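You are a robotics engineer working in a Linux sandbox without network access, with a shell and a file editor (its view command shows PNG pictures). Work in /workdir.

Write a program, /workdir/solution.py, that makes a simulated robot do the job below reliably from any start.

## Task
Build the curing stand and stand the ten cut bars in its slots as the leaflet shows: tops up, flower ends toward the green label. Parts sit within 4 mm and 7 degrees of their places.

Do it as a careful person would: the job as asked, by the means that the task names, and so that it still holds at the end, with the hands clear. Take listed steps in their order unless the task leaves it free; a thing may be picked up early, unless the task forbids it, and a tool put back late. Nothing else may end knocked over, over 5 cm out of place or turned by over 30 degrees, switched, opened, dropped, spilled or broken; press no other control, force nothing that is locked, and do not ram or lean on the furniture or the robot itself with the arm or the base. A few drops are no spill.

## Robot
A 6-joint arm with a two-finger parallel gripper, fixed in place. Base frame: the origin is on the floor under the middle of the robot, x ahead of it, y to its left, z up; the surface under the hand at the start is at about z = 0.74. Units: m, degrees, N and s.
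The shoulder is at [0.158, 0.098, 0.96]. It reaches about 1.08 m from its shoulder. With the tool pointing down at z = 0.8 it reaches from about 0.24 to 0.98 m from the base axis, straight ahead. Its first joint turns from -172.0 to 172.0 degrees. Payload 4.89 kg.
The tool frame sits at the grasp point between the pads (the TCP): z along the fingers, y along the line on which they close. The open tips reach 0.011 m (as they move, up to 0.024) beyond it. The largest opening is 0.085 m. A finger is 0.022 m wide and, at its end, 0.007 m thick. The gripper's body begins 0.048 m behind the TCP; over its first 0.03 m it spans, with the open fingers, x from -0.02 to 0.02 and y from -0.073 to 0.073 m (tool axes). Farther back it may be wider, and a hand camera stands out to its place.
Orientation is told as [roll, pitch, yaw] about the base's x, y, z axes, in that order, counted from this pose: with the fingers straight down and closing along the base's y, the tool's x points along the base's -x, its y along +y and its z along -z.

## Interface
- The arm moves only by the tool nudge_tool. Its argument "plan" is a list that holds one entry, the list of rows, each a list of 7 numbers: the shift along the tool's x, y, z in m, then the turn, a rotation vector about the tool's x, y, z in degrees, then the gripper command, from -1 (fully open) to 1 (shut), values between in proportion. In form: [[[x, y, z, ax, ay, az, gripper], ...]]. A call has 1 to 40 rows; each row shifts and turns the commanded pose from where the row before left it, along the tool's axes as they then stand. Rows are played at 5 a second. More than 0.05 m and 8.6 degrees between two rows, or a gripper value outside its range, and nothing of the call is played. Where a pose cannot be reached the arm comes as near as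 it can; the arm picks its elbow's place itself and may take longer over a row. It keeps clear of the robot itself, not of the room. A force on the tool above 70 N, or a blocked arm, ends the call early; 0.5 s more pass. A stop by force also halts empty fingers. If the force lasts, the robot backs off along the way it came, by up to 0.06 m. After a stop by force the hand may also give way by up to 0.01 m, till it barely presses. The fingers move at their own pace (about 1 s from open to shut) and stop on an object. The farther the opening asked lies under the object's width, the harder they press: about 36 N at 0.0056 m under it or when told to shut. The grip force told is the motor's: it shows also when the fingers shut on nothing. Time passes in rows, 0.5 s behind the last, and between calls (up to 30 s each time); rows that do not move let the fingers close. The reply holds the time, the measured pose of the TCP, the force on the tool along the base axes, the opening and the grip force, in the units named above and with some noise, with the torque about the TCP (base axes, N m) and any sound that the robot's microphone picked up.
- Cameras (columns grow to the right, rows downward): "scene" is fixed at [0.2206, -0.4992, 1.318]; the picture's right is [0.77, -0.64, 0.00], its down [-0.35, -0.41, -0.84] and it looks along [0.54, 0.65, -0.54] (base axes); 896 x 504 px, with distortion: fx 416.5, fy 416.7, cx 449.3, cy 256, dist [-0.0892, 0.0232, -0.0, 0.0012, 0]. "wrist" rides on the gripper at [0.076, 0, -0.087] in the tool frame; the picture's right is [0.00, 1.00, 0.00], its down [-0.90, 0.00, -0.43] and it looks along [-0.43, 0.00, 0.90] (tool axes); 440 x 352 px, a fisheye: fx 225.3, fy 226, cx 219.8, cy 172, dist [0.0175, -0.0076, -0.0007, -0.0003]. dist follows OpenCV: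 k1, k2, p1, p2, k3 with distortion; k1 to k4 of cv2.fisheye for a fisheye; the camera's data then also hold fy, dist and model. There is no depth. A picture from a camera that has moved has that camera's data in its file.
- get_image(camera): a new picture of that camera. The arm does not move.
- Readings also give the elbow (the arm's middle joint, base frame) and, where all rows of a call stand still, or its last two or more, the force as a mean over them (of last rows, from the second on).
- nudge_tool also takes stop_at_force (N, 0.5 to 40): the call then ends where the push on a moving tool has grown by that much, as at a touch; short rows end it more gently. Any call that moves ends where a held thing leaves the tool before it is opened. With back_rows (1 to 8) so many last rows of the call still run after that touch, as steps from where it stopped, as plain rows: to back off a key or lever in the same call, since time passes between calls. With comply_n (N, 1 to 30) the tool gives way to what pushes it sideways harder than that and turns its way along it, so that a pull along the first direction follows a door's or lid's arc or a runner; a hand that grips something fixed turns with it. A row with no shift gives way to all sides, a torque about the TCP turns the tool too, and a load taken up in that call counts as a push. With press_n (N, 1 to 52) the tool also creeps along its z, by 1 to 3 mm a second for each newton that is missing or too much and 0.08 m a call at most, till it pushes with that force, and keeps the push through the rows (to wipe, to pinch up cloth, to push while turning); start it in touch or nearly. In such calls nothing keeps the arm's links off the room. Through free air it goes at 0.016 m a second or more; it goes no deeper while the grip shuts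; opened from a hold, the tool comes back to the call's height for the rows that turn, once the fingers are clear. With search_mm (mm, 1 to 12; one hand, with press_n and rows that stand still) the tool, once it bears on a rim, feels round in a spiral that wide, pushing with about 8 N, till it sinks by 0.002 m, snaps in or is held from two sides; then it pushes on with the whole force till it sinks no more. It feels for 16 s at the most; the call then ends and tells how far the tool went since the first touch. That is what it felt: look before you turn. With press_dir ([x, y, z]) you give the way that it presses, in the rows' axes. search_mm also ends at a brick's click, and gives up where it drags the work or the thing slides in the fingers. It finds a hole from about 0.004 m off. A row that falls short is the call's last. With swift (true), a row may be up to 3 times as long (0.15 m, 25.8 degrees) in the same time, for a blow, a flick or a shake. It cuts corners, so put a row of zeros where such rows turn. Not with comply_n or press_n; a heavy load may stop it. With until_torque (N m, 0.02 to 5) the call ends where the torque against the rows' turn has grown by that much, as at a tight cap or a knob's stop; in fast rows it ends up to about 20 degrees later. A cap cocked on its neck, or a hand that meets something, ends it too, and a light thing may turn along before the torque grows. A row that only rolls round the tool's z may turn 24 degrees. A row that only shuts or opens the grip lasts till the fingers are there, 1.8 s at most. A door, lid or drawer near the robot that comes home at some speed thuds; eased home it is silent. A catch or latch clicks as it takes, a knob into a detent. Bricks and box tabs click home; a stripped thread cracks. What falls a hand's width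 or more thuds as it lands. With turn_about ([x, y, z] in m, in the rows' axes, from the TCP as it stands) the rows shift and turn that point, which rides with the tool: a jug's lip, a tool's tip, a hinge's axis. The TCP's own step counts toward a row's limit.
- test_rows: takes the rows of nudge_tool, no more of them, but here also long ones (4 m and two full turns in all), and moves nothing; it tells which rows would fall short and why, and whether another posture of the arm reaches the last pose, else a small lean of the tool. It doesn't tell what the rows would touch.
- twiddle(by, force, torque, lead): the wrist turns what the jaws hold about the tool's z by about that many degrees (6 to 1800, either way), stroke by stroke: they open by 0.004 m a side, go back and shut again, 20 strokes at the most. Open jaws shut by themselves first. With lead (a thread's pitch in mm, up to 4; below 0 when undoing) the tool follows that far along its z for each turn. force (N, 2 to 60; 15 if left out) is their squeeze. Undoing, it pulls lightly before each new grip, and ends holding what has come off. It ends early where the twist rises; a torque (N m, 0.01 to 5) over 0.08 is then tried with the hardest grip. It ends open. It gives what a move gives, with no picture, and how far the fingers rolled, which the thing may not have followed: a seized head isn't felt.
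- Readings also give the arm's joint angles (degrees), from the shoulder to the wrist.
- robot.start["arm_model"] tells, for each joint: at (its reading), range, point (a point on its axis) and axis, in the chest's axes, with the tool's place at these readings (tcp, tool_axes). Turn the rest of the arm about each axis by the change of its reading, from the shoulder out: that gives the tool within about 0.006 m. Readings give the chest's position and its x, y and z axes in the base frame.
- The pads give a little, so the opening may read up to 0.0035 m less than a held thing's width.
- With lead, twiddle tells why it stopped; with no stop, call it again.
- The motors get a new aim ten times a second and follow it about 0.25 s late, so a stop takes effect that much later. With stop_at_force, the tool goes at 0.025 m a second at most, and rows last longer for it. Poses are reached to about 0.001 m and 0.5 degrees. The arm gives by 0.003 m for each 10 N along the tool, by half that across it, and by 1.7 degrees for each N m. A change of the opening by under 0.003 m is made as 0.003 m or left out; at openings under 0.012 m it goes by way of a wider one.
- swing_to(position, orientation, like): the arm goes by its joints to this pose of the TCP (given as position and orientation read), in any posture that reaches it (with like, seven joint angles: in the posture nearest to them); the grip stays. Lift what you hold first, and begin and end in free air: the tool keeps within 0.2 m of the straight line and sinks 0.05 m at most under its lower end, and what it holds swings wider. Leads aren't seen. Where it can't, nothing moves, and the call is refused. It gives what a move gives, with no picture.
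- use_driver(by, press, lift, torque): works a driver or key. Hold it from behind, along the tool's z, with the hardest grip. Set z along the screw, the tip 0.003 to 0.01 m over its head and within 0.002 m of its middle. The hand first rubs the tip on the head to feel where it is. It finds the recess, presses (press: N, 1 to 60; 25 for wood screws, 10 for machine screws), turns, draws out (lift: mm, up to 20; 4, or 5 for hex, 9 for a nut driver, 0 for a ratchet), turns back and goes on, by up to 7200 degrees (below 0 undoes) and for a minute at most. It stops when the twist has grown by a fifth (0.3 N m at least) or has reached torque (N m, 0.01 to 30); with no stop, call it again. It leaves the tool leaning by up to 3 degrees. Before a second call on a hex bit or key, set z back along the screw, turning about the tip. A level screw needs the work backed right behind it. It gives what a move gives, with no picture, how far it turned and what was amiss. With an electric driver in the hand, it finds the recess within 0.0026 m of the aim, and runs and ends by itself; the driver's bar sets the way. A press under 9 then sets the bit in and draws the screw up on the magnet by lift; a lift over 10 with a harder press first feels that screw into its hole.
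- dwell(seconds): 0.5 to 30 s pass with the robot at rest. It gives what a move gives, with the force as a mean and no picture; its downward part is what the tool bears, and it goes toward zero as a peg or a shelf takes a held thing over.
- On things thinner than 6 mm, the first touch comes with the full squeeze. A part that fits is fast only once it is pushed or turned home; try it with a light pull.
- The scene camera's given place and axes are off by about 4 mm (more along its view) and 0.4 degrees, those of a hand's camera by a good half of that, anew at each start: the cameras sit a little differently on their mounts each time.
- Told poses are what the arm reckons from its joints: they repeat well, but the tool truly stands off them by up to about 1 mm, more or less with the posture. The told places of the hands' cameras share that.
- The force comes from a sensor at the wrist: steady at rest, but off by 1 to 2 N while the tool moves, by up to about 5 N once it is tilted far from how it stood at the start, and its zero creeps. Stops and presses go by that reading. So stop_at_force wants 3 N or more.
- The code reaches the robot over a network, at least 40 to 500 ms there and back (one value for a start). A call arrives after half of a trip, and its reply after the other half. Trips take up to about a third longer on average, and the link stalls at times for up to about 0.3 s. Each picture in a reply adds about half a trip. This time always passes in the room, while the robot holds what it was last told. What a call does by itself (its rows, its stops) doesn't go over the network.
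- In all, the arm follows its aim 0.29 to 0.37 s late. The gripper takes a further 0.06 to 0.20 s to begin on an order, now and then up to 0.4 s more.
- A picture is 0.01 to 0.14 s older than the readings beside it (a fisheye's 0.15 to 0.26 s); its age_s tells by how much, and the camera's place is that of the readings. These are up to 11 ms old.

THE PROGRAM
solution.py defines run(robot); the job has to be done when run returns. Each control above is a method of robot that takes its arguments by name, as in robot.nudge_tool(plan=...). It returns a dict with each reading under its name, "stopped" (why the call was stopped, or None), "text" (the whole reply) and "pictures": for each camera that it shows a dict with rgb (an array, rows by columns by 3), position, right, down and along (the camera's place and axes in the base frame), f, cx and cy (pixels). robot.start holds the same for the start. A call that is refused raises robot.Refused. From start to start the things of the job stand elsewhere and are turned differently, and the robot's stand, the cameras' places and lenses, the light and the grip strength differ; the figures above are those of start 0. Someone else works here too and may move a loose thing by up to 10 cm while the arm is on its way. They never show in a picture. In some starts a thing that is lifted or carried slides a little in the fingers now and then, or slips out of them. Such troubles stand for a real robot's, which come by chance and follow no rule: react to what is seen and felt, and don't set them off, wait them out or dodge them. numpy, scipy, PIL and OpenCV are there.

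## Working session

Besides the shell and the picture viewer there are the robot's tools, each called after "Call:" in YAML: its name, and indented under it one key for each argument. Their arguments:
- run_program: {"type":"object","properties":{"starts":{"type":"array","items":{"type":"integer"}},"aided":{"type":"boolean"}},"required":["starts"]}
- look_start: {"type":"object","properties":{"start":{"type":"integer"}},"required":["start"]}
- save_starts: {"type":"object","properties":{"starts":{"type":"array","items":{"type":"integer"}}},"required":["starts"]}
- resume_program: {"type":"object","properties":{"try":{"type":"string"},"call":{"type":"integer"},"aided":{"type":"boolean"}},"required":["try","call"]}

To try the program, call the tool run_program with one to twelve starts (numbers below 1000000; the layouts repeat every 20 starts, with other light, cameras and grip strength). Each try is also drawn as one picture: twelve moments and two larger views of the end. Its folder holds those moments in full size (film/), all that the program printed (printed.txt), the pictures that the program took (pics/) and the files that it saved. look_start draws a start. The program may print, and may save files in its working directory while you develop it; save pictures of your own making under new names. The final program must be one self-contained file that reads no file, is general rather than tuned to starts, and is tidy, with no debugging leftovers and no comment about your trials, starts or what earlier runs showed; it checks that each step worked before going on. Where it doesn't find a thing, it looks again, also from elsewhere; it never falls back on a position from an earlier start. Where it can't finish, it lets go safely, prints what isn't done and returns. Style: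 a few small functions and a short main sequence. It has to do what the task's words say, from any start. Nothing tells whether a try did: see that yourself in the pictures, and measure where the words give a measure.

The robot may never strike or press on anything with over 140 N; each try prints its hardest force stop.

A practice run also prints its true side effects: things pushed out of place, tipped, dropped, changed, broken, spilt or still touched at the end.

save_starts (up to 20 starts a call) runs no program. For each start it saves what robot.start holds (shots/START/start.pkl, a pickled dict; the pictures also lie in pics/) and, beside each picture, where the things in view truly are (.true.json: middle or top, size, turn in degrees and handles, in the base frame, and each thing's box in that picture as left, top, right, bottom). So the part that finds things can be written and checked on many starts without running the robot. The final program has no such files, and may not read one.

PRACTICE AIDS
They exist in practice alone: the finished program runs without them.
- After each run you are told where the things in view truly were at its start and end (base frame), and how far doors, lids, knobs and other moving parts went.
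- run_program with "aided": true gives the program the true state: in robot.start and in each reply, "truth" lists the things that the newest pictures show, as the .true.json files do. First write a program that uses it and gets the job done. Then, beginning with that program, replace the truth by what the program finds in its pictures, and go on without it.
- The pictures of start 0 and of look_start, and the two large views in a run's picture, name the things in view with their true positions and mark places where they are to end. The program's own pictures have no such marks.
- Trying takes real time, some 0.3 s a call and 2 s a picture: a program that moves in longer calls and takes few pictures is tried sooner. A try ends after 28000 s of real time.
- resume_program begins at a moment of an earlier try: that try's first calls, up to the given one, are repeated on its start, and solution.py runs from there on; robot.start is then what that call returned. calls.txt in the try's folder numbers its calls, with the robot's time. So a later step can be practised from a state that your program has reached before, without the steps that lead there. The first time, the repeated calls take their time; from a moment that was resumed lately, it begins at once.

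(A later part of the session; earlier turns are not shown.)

View /workdir/v/a.png

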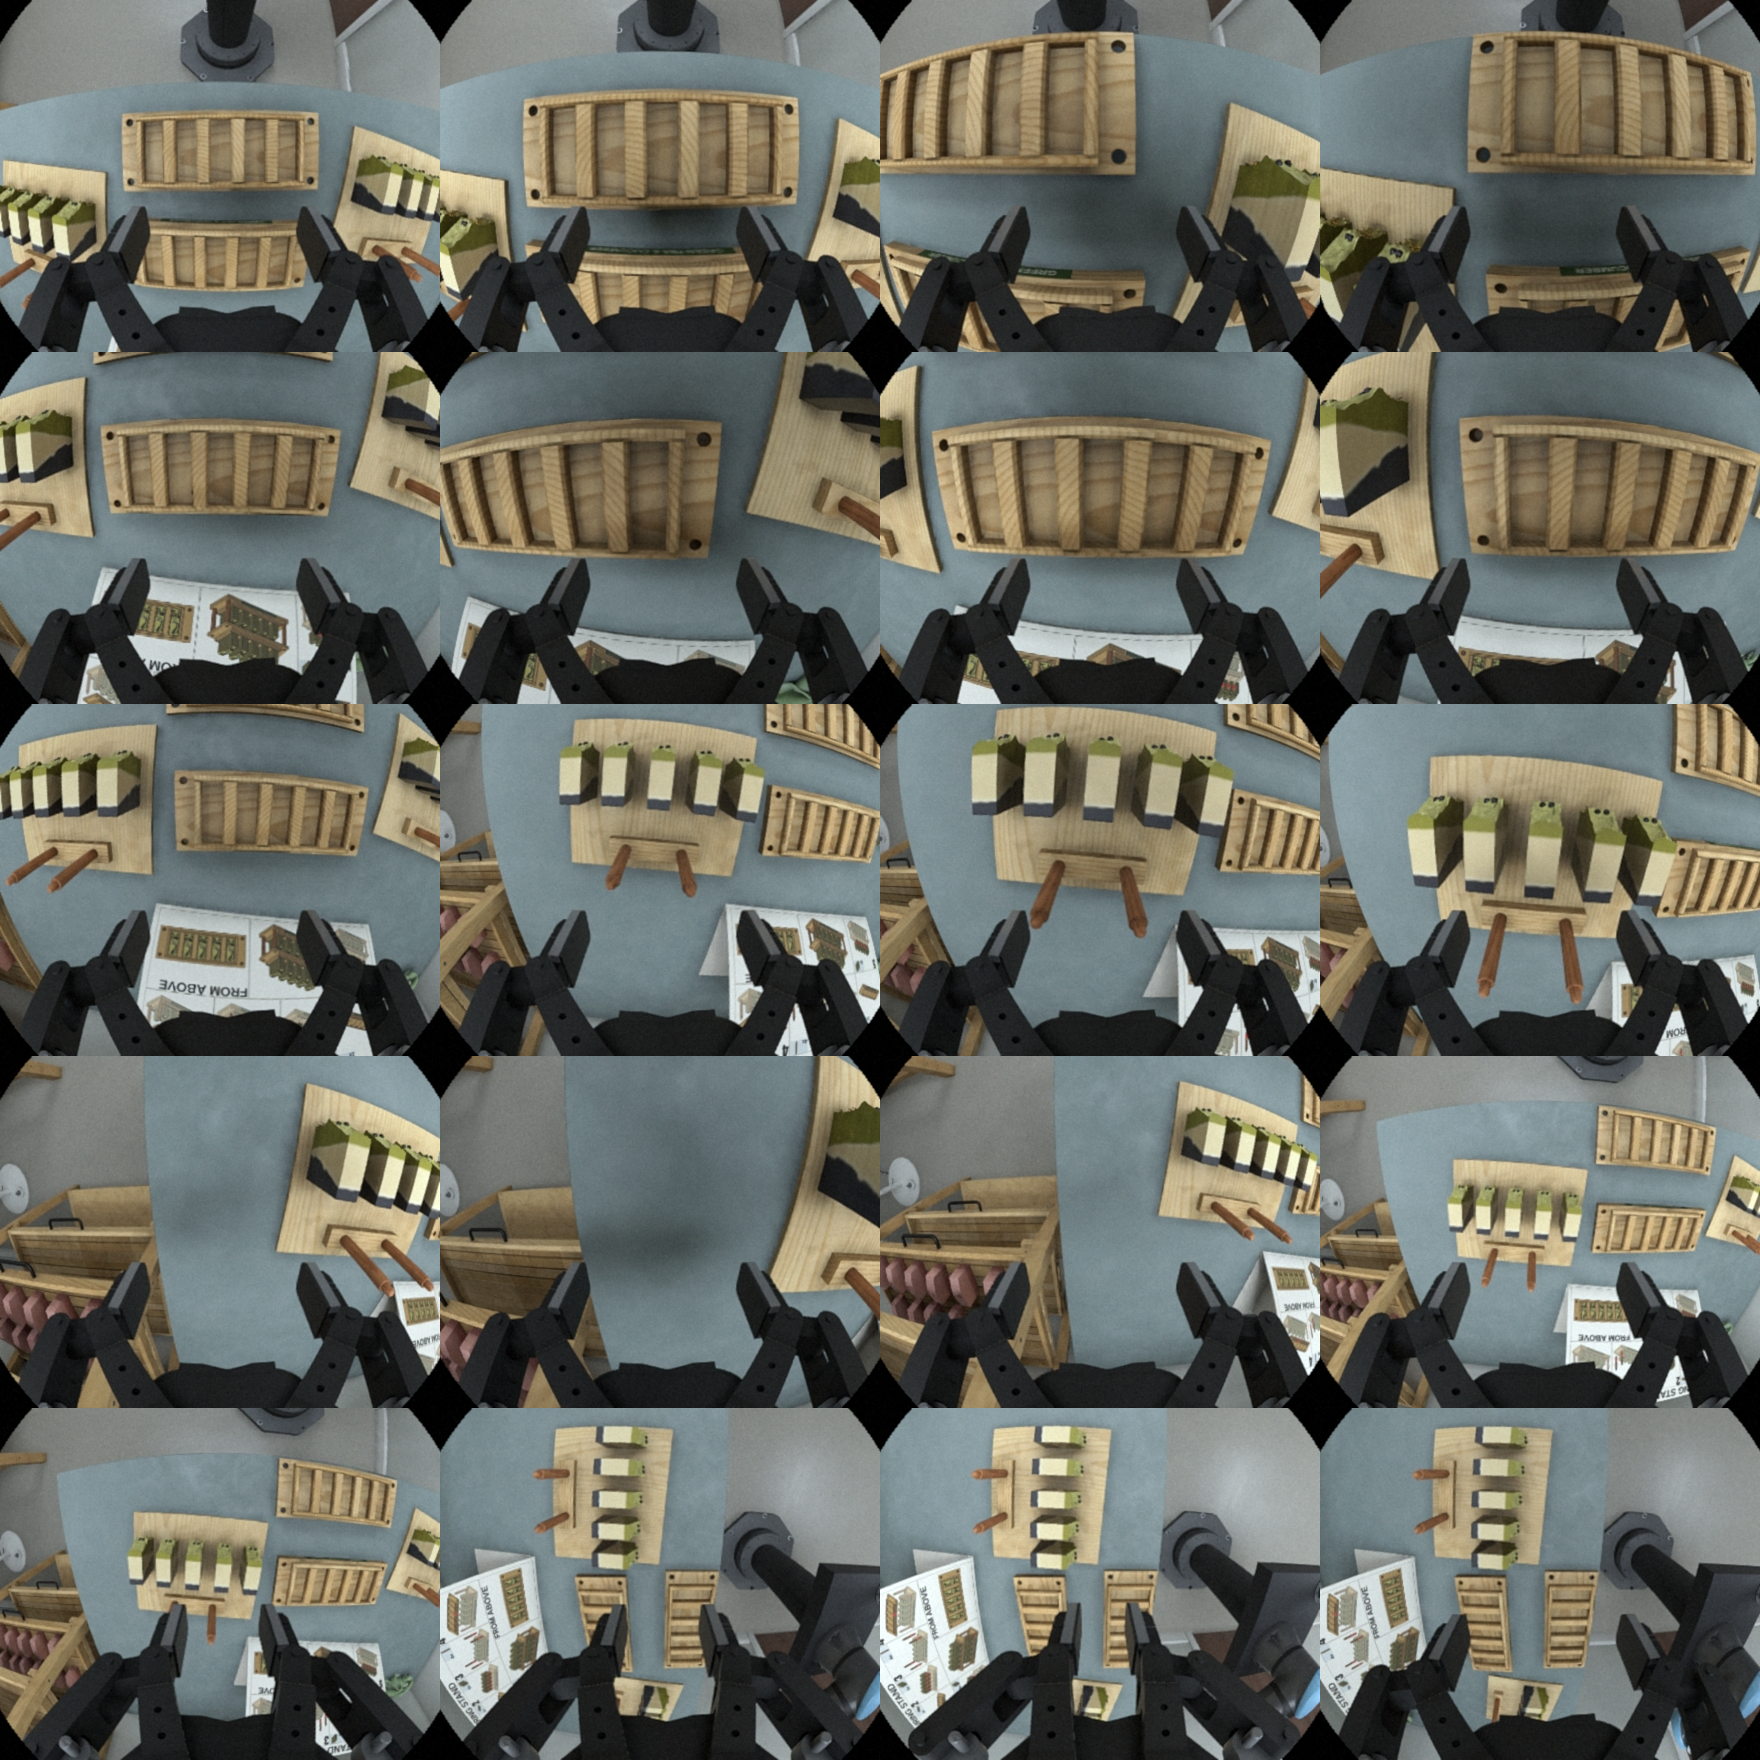

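```bash
cd /workdir; cat > lib.py <<'EOF'
import numpy as np, cv2, pickle, json
from scipy.spatial.transform import Rotation as Rot
def project(pic,P):
    P=np.asarray(P,float)
    d=(P-pic['position'])@np.array([pic['right'],pic['down'],pic['along']]).T
    k=pic['dist']
    if pic['model']=='fisheye':
        r=np.hypot(d[...,0],d[...,1])+1e-12; th=np.arctan2(r,d[...,2]); t2=th*th
        s=th*(1+t2*(k[0]+t2*(k[1]+t2*(k[2]+t2*k[3]))))/r
        x,y=d[...,0]*s,d[...,1]*s
    else:
        z=np.maximum(d[...,2],1e-3); a,b=d[...,0]/z,d[...,1]/z; r2=a*a+b*b
        s=1+r2*(k[0]+r2*(k[1]+r2*k[4]))
        x=a*s+2*k[2]*a*b+k[3]*(r2+2*a*a); y=b*s+k[2]*(r2+2*b*b)+2*k[3]*a*b
    return np.stack([pic['f']*x+pic['cx'],pic['fy']*y+pic['cy']],-1)
def rect(pic,o,u,v,w,h,res):
    a=(np.arange(int(round(w/res))+1)*res-w/2); b=(np.arange(int(round(h/res))+1)*res-h/2)
    P=np.asarray(o)+a[None,:,None]*np.asarray(u)+b[:,None,None]*np.asarray(v)
    uv=project(pic,P).astype(np.float32)
    return cv2.remap(pic['rgb'],uv[...,0],uv[...,1],cv2.INTER_CUBIC)
def grid(im,w,h,res,step=.01):
    im=im.copy()
    for i in range(-int(w/2/step),int(w/2/step)+1):
        x=int(round((i*step+w/2)/res))
        cv2.putText(im,str(int(round(i*step*1000))),(x-10,12),0,.35,(255,255,0),1)
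        for j in range(-int(h/2/step),int(h/2/step)+1):
            y=int(round((j*step+h/2)/res)); cv2.circle(im,(x,y),1,(255,0,255),-1)
            if i==0: cv2.putText(im,str(int(round(j*step*1000))),(0,y+4),0,.35,(255,255,0),1)
    return im
def save(n,im): cv2.imwrite('/workdir/v/'+n+'.png',np.ascontiguousarray(im[...,::-1]) if im.ndim==3 else im)
def loadpic(path):
    p=json.load(open(path[:-4]+'.json')); p={k:(np.array(v) if isinstance(v,list) else v) for k,v in p.items()}
    p['rgb']=np.ascontiguousarray(cv2.imread(path)[...,::-1]); return p
def axes(yaw):
    a=np.radians(yaw); return np.array([np.cos(a),np.sin(a),0]),np.array([-np.sin(a),np.cos(a),0])
EOF
python3 -c "
from lib import *
S=pickle.load(open('runs/002_start7/shots.pkl','rb'))
w=[s['pictures']['wrist'] for s in S if 'wrist' in s['pictures']]
u,v=axes(-91)
r=.0002
a=[grid(rect(w[6],[.678,-.045,z],u,v,.32,.13,r),.32,.13,r) for z in (.772,.760)]
u,v=axes(-90)
a+=[grid(rect(w[1],[.524,-.039,z],u,v,.32,.13,r),.32,.13,r) for z in (.766,)]
save('a',np.vstack(a))
sc=[s for s in S if 'scene' in s['pictures']]
a=[]
for i,u in ((0,[1,0,0]),(3,[1,0,0]),(2,[1,0,0])):
    s=sc[i]; a.append(grid(rect(s['pictures']['scene'],np.array(s['position'])+[0,0,.1],u,[0,0,-1],.24,.3,.0004),.24,.3,.0004,.02))
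save('b',np.clip((np.hstack(a)/255.)**.6*255,0,255).astype(np.uint8))
"
```

```text
Traceback (most recent call last):
  File "<string>", line 14, in <module>
    s=sc[i]; a.append(grid(rect(s['pictures']['scene'],np.array(s['position'])+[0,0,.1],u,[0,0,-1],.24,.3,.0004),.24,.3,.0004,.02))
                                                                ~^^^^^^^^^^^^
KeyError: 'position'
```

View /workdir/v/a.png

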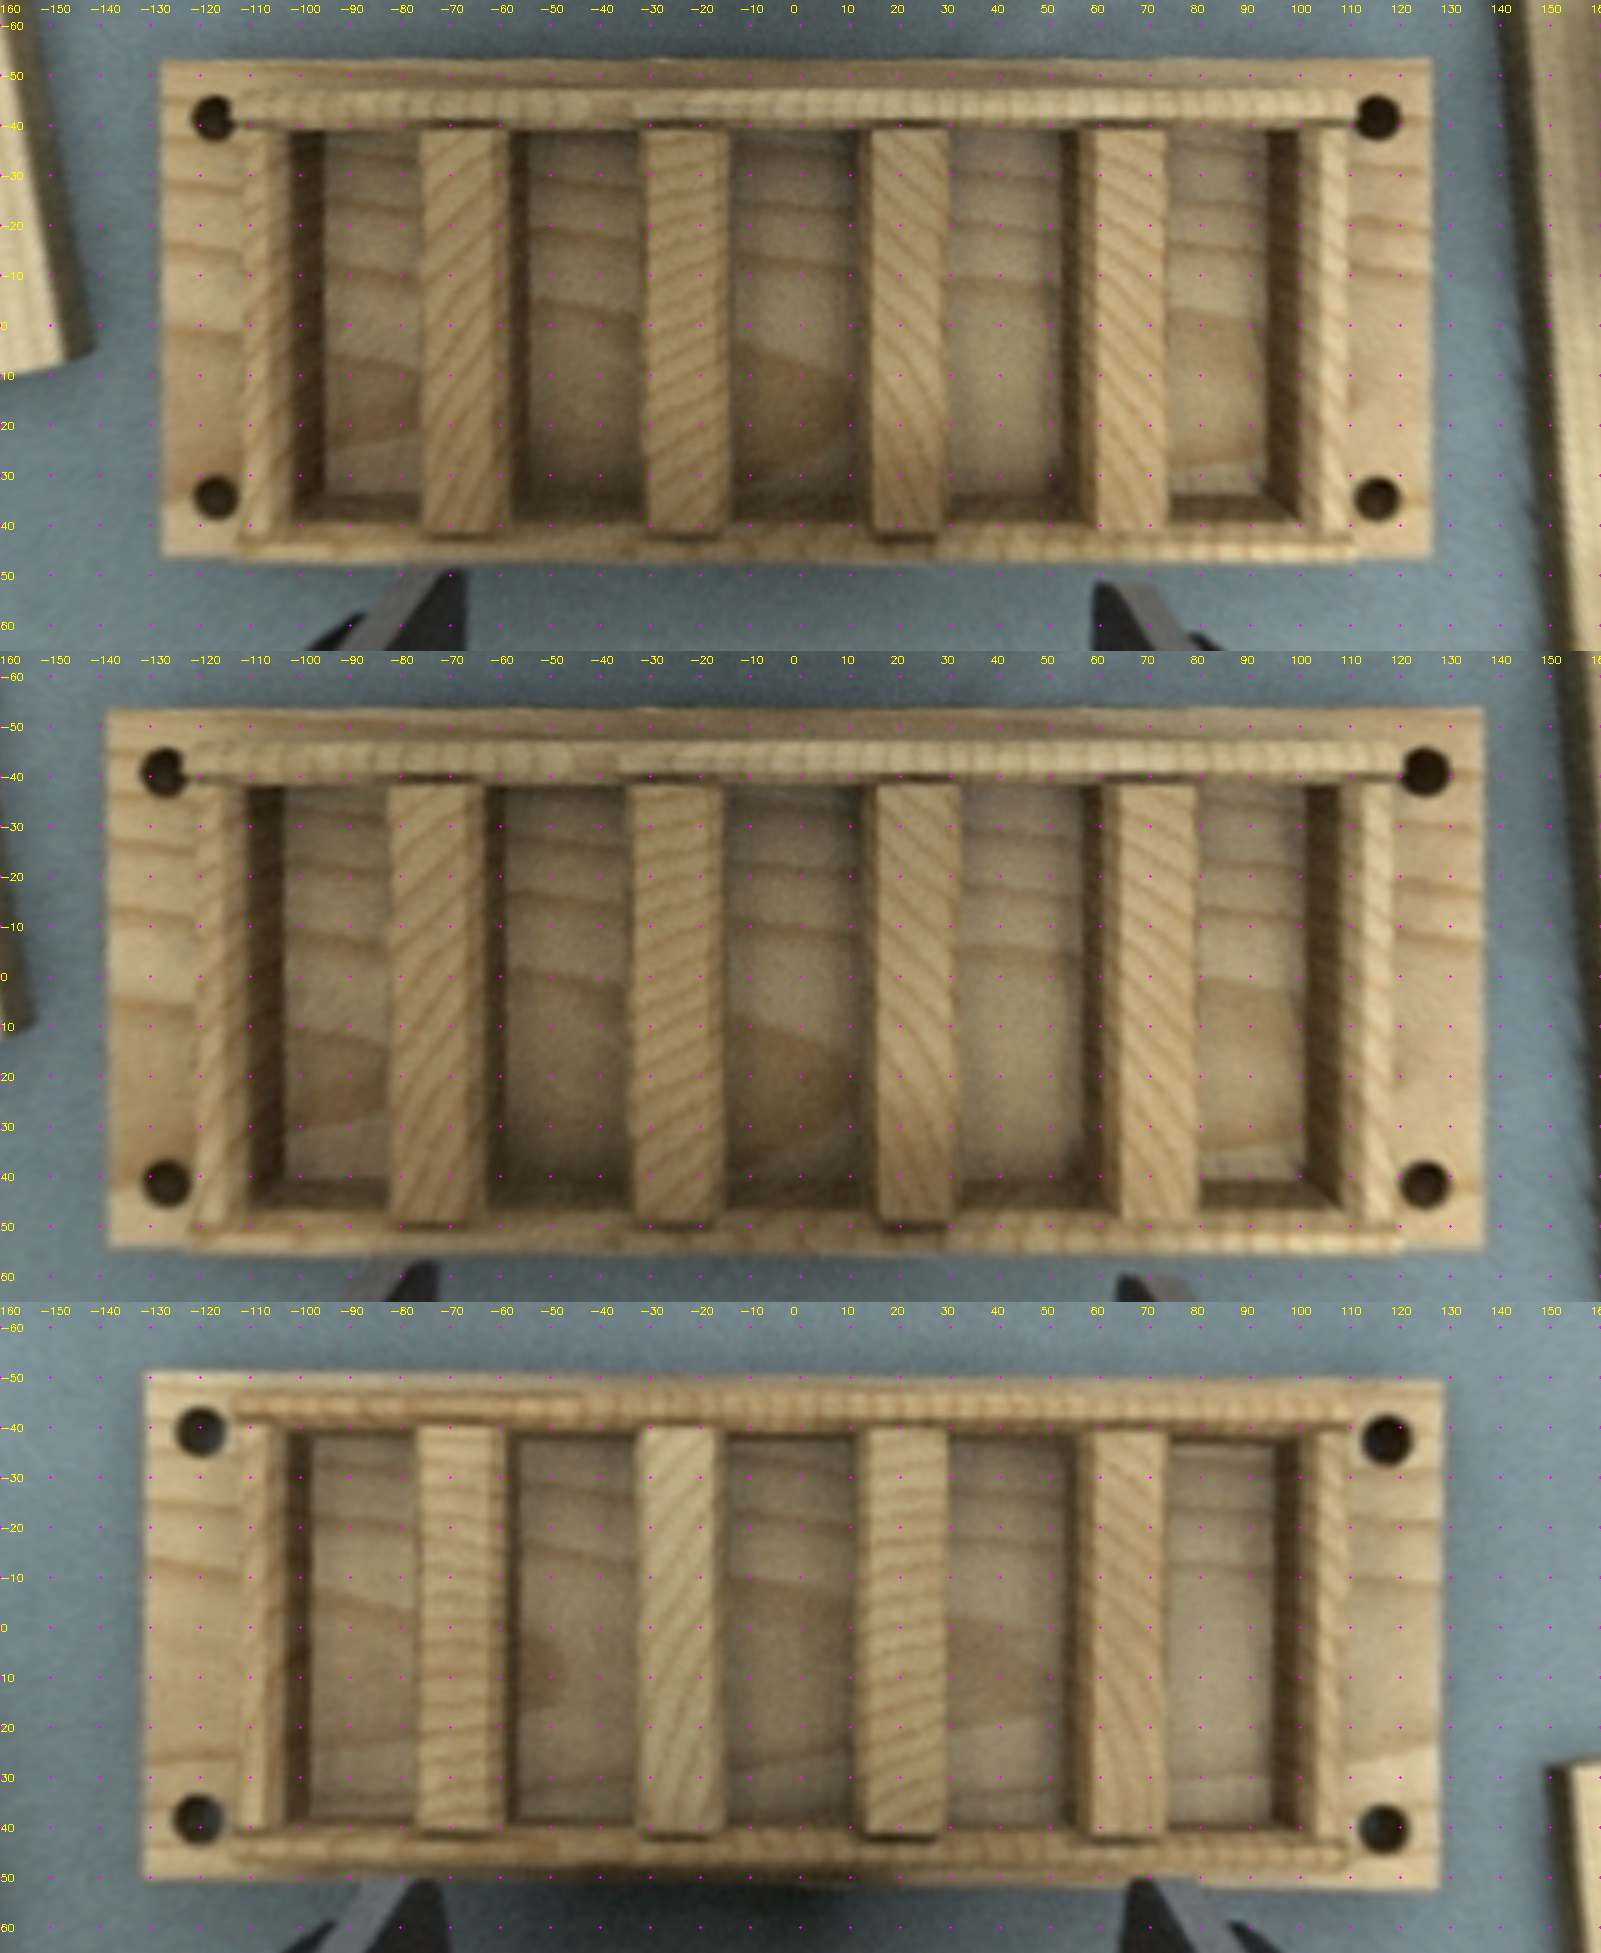

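View /workdir/v/b.png

```text
The path /workdir/v/b.png does not exist. Please provide a valid path.
```

```bash
cd /workdir; python3 -c "
from lib import *
S=pickle.load(open('runs/002_start7/shots.pkl','rb'))
print(S[0].keys(), S[0]['text'])
w=[s['pictures']['wrist'] for s in S if 'wrist' in s['pictures']]
sc=[s for s in S if 'scene' in s['pictures']]
a=[]
for i,u in ((0,[1,0,0]),(3,[1,0,0]),(2,[1,0,0])):
    s=sc[i]; a.append(grid(rect(s['pictures']['scene'],np.array([.55,-.3,1.08])+[0,0,.06],u,[0,0,-1],.24,.2,.0004),.24,.2,.0004,.02))
b=[]
for i in (17,19,14):
    s=pickle.load(open(f'shots/{i}/start.pkl','rb'))
    b.append(grid(rect(s['pictures']['scene'],np.array(s['position'])+[0,0,.1],[1,0,0],[0,0,-1],.24,.28,.0004),.24,.28,.0004,.02))
save('b',np.clip((np.vstack([np.hstack(a),np.hstack(b)])/255.)**.6*255,0,255).astype(np.uint8))
u,v=axes(-96)
a=[]
c=np.array([.627,-.246,.788])-u*.0125
for k in (4,7,8): a.append(grid(rect(w[k],c,v,[0,0,-1],.1,.16,.0002),.1,.16,.0002))
a.append(grid(rect(sc[0]['pictures']['scene'],[.722,-.396,.815],[.3,-.95,0],[0,0,-1],.04,.16,.0002),.04,.16,.0002))
s=pickle.load(open(f'shots/10/start.pkl','rb')); T=[t for t in json.load(open('shots/10/pics/000_scene.true.json'))['things'] if 'post' in t['name']]
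c=np.array(T[-1]['centre']); d=c-s['pictures']['scene']['position']; d=np.cross(d,[0,0,1]); d/=np.linalg.norm(d)
a.append(grid(rect(s['pictures']['scene'],c,d,[0,0,-1],.04,.16,.0002),.04,.16,.0002))
save('a',np.hstack(a))
"
```

```text
dict_keys(['stopped', 'text', 'taken', 'truth', 'pictures']) taken
```

View /workdir/v/a.png

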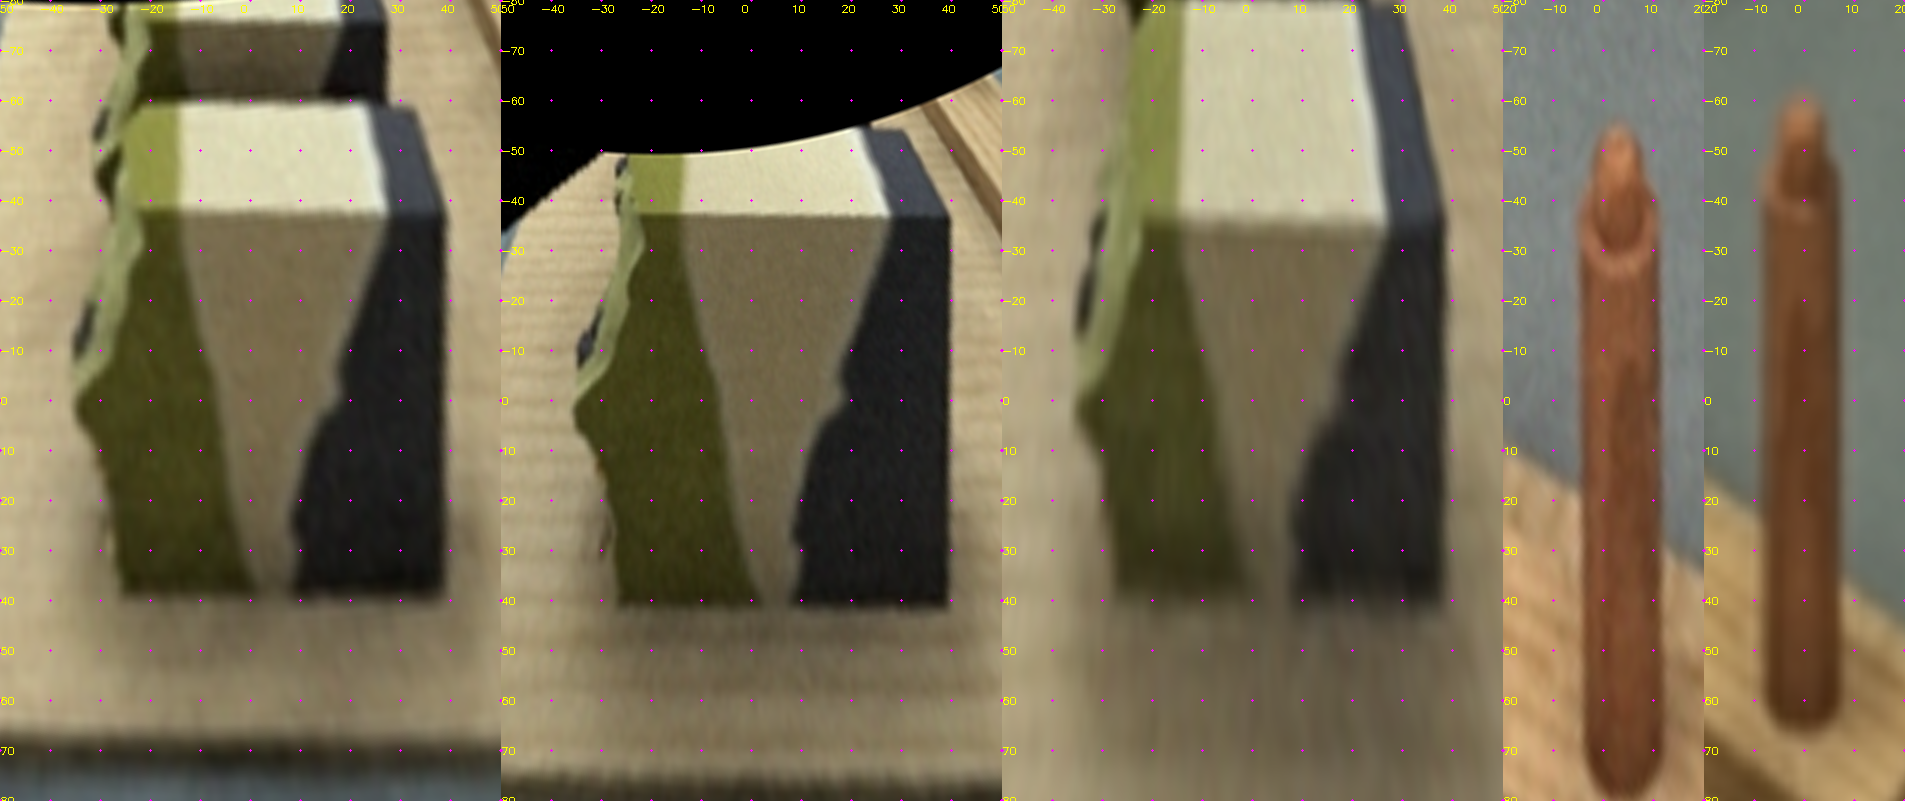

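View /workdir/v/b.png

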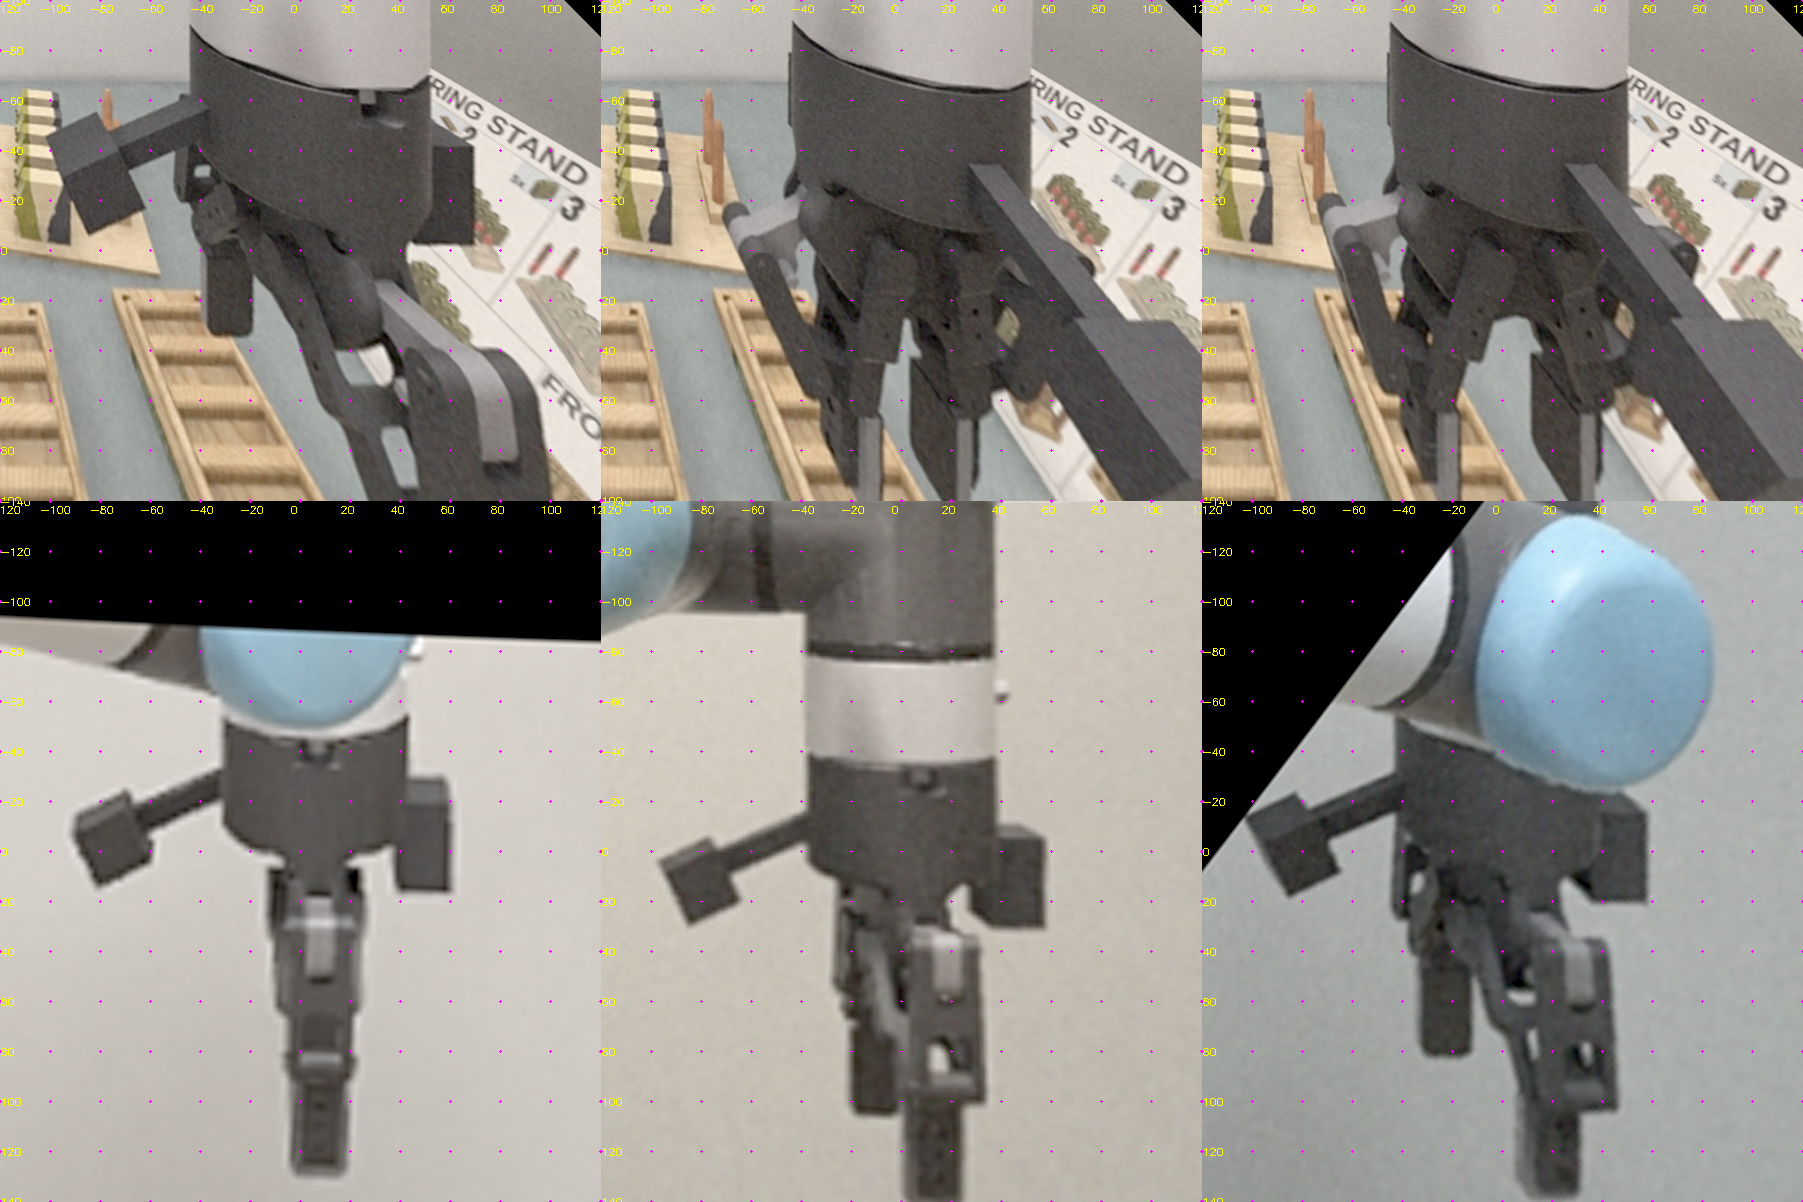

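```bash
cd /workdir; cat > kin.py <<'EOF'
from lib import *
DOWN=np.diag([-1.,1,-1])
M=pickle.load(open('/workdir/shots/0/start.pkl','rb'))['arm_model']
J=[0,1,3,4,5,6]
def fk(q):
    R=np.eye(3); t=np.array([0,0,.96]); pts=[];axs=[]
    for k,j in enumerate(J):
        a=np.array(M['axis'][j]); a/=np.linalg.norm(a); p=np.array(M['point'][j])
        pts.append(R@p+t); axs.append(R@a)
        Q=Rot.from_rotvec(a*np.radians(q[k]-M['at'][j])).as_matrix()
        t=t+R@(p-Q@p); R=R@Q
    return R@M['tcp']+t, R@np.array(M['tool_axes']).T, np.array(pts), np.array(axs)
def ik(p,R,q):
    q=np.array(q,float)
    for _ in range(60):
        a,B,pts,axs=fk(q)
        e=np.r_[p-a,.3*Rot.from_matrix(R@B.T).as_rotvec()]
        if np.linalg.norm(e)<1e-5: break
        Jm=np.vstack([np.cross(axs,a-pts).T,.3*axs.T])
        d=np.degrees(np.linalg.solve(Jm.T@Jm+1e-4*np.eye(6),Jm.T@e))
        q+=d*min(1,15/np.abs(d).max()); q[2]=max(q[2],2)
    return q,np.linalg.norm(e),pts
def ori(pitch,yaw=0): return Rot.from_euler('yz',[pitch,yaw],degrees=True).as_matrix()@DOWN
EOF
python3 -c "
from kin import *
np.set_printoptions(precision=3,suppress=True,linewidth=200)
ims=[]
for i in range(20):
    T=json.load(open(f'shots/{i}/pics/000_scene.true.json'))['things']
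    B=[t for t in T if 'base' in t['name']][0]; bars=[t for t in T if 'soap' in t['name']]
    u,v=axes(B['yaw']); out=[]
    for z in (.81,.84,.92,.95):
        best=0
        for a in range(10,60,3):
            if all((lambda r:r[1]<1e-3 and r[0][2]>14)(ik(np.array([*B['centre'][:2],z])+v*.03+u*s,ori(a,B['yaw']+90),[0,20,90,110,90,0])) for s in (-.09,.09)): best=a
        out.append(best)
    s=''
    for a in (45,60):
        r=[ik(np.array([*b['centre'][:2],.82])-axes(b['yaw'])[1]*.015,ori(-a,b['yaw']+90),[np.degrees(np.arctan2(b['centre'][1],b['centre'][0]))-15,20,110,170,90,0]) for b in bars]
        q=np.array([x[0] for x in r]); P=np.array([x[2] for x in r])
        s+=f' | {a}: elb {q[:,2].max():.0f} j5 {q[:,4].min():.0f}..{q[:,4].max():.0f} j6 {q[:,5].min():.0f}..{q[:,5].max():.0f} w1z {P[:,3,2].min():.3f} w1x {P[:,3:5,0].max()-B[\"centre\"][0]:.2f} err {max(x[1] for x in r):.3f}'
    print(i,B['centre'][:2],out,s)
    p=pickle.load(open(f'shots/{i}/start.pkl','rb'))['pictures']['scene']
    im=rect(p,[*B['centre'][:2],.74],[0,-1,0],[-1,0,0],1.3,.8,.003)
    for x in (-.3,-.2,.1,.2): cv2.line(im,(0,int((.4-x)/.003)),(440,int((.4-x)/.003)),(255,0,255),1)
    ims.append(im)
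save('a',np.vstack([np.hstack(ims[r*4:r*4+4]) for r in range(5)]))
"
```

```text
0 [0.815, -0.024] [25, 22, 19, 16]  | 45: elb 122 j5 53..107 j6 -48..18 w1z 0.921 w1x -0.32 err 0.000 | 60: elb 123 j5 41..113 j6 -42..14 w1z 0.855 w1x -0.34 err 0.000
1 [0.684, -0.043] [58, 58, 52, 52]  | 45: elb 139 j5 52..118 j6 -51..32 w1z 0.922 w1x -0.27 err 0.000 | 60: elb 139 j5 39..127 j6 -45..26 w1z 0.856 w1x -0.29 err 0.000
2 [0.669, 0.067] [58, 58, 55, 52]  | 45: elb 142 j5 52..116 j6 -52..29 w1z 0.922 w1x -0.22 err 0.000 | 60: elb 143 j5 38..124 j6 -47..23 w1z 0.856 w1x -0.24 err 0.000
3 [0.653, 0.023] [58, 58, 58, 58]  | 45: elb 145 j5 52..113 j6 -51..26 w1z 0.921 w1x -0.29 err 0.000 | 60: elb 146 j5 38..121 j6 -47..21 w1z 0.855 w1x -0.31 err 0.000
4 [0.79, 0.112] [28, 25, 22, 19]  | 45: elb 125 j5 60..106 j6 -35..17 w1z 0.921 w1x -0.28 err 0.000 | 60: elb 126 j5 50..111 j6 -29..13 w1z 0.855 w1x -0.30 err 0.000
5 [0.633, 0.048] [58, 58, 58, 58]  | 45: elb 150 j5 48..111 j6 -63..23 w1z 0.921 w1x -0.28 err 0.000 | 60: elb 151 j5 33..118 j6 -61..18 w1z 0.855 w1x -0.29 err 0.000
6 [0.662, 0.123] [58, 58, 55, 52]  | 45: elb 146 j5 59..124 j6 -36..43 w1z 0.922 w1x -0.24 err 0.000 | 60: elb 146 j5 48..136 j6 -32..36 w1z 0.856 w1x -0.26 err 0.000
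7 [0.678, -0.045] [58, 58, 55, 52]  | 45: elb 138 j5 53..121 j6 -48..36 w1z 0.924 w1x -0.25 err 0.000 | 60: elb 137 j5 41..131 j6 -42..30 w1z 0.857 w1x -0.27 err 0.000
8 [0.632, 0.026] [58, 58, 58, 58]  | 45: elb 141 j5 54..123 j6 -47..40 w1z 0.926 w1x -0.25 err 0.000 | 60: elb 142 j5 41..134 j6 -42..34 w1z 0.859 w1x -0.27 err 0.000
9 [0.757, -0.001] [37, 37, 34, 31]  | 45: elb 132 j5 53..109 j6 -50..21 w1z 0.921 w1x -0.28 err 0.000 | 60: elb 133 j5 40..116 j6 -44..16 w1z 0.855 w1x -0.30 err 0.000
10 [0.636, -0.027] [58, 58, 58, 58]  | 45: elb 143 j5 50..111 j6 -56..23 w1z 0.921 w1x -0.26 err 0.000 | 60: elb 143 j5 36..119 j6 -52..18 w1z 0.855 w1x -0.28 err 0.000
11 [0.83, -0.077] [22, 19, 16, 13]  | 45: elb 116 j5 53..105 j6 -48..16 w1z 0.921 w1x -0.29 err 0.000 | 60: elb 117 j5 41..110 j6 -41..12 w1z 0.854 w1x -0.30 err 0.000
12 [0.704, 0.058] [52, 52, 46, 46]  | 45: elb 142 j5 53..120 j6 -49..36 w1z 0.925 w1x -0.25 err 0.000 | 60: elb 143 j5 39..130 j6 -45..29 w1z 0.858 w1x -0.27 err 0.000
13 [0.705, 0.015] [52, 52, 46, 46]  | 45: elb 134 j5 58..92 j6 -38..2 w1z 0.921 w1x -0.28 err 0.000 | 60: elb 135 j5 47..93 j6 -33..2 w1z 0.855 w1x -0.30 err 0.000
14 [0.652, -0.104] [58, 58, 58, 58]  | 45: elb 149 j5 48..118 j6 -64..32 w1z 0.922 w1x -0.28 err 0.000 | 60: elb 148 j5 33..128 j6 -62..27 w1z 0.855 w1x -0.30 err 0.000
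15 [0.746, -0.034] [40, 40, 37, 34]  | 45: elb 128 j5 53..127 j6 -50..50 w1z 0.934 w1x -0.24 err 0.000 | 60: elb 129 j5 40..140 j6 -44..43 w1z 0.866 w1x -0.26 err 0.000
16 [0.788, 0.045] [31, 28, 25, 22]  | 45: elb 126 j5 56..117 j6 -43..31 w1z 0.924 w1x -0.24 err 0.000 | 60: elb 127 j5 44..125 j6 -37..24 w1z 0.857 w1x -0.26 err 0.000
17 [0.672, 0.022] [58, 58, 58, 55]  | 45: elb 136 j5 50..115 j6 -58..28 w1z 0.922 w1x -0.26 err 0.000 | 60: elb 137 j5 36..124 j6 -53..23 w1z 0.855 w1x -0.27 err 0.000
18 [0.755, -0.085] [37, 37, 31, 31]  | 45: elb 131 j5 56..112 j6 -42..24 w1z 0.921 w1x -0.28 err 0.000 | 60: elb 131 j5 45..120 j6 -35..19 w1z 0.855 w1x -0.29 err 0.000
19 [0.723, -0.054] [46, 46, 43, 40]  | 45: elb 128 j5 52..104 j6 -50..14 w1z 0.921 w1x -0.28 err 0.000 | 60: elb 129 j5 39..108 j6 -44..11 w1z 0.854 w1x -0.29 err 0.000
```

View /workdir/v/a.png

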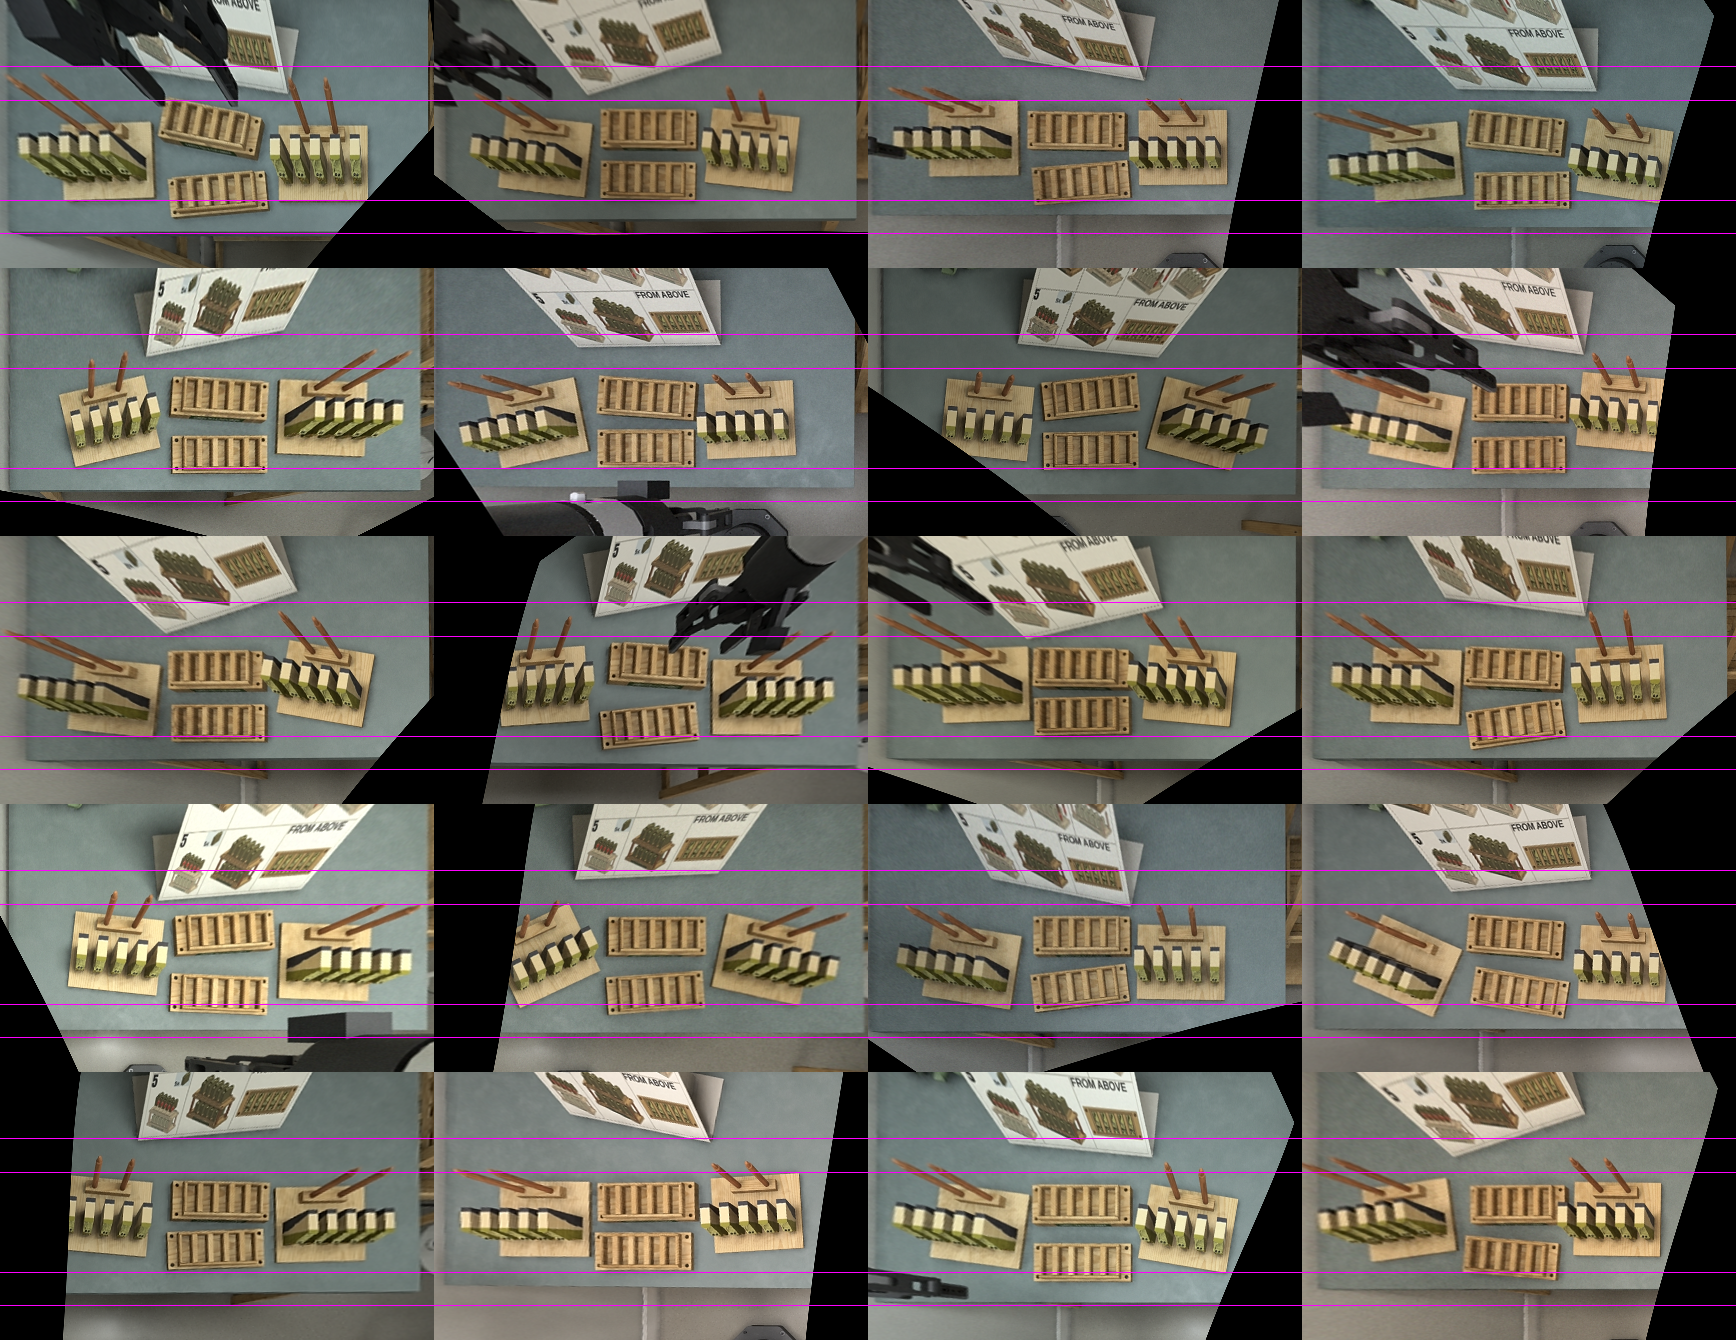

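```bash
cd /workdir; cat > solution.py <<'EOF'
import numpy as np, pickle, time
from scipy.spatial.transform import Rotation as Rot
def run(robot):
    def n(rows,**k):
        r=robot.nudge_tool(plan=[rows],**k)
        print(rows[0],len(rows),r['t'],r['position'],r['orientation'],r['grip_width'],r['contact_force'],r.get('mean force'),r['stopped'])
        return r
    Z=[0,0,0,0,0,0,-1]
    n([Z]);n([Z]);n([Z]*3)
    n([[0,.03,.01,0,0,0,-1]]*8)
    n([Z]);n([Z]);n([Z]*3)
    r=robot.dwell(seconds=2); print(r['text'])
    for i in range(4): n([[0,.0005,0,0,0,0,-1]])
    for i in range(4): n([[.0002,0,0,0,0,0,-1]])
    for i in range(3): n([[0,-.002,0,0,0,0,-1]])
    for i in range(3): n([[0,0,0,0,0,.3,-1]])
    for i in range(3): n([[0,0,.005,0,0,0,-1]])
    for i in range(3): n([[0,0,.005,0,0,0,-1]]*4)
    for i in range(3): n([[0,0,.005,0,0,0,-1]]*4,stop_at_force=5)
    n([[0,0,0,0,0,0,1]])
    r=n([[0,0,.004,0,0,0,1]]*30,stop_at_force=4); print(r['text'])
    n([[0,0,0,0,0,0,1]]*2)
    r=n([[0,0,0,0,0,0,1]]*5,press_n=10); print(r['text'])
    n([[0,0,0,0,0,0,1]]*2)
    n([[0,0,-.01,0,0,0,1]]*2)
    r=n([[0,0,.001,0,0,0,1]]*30,stop_at_force=3); print(r['text'])
    n([[0,0,-.01,0,0,0,1]]*4)
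EOF
```

```text
(no output)
```

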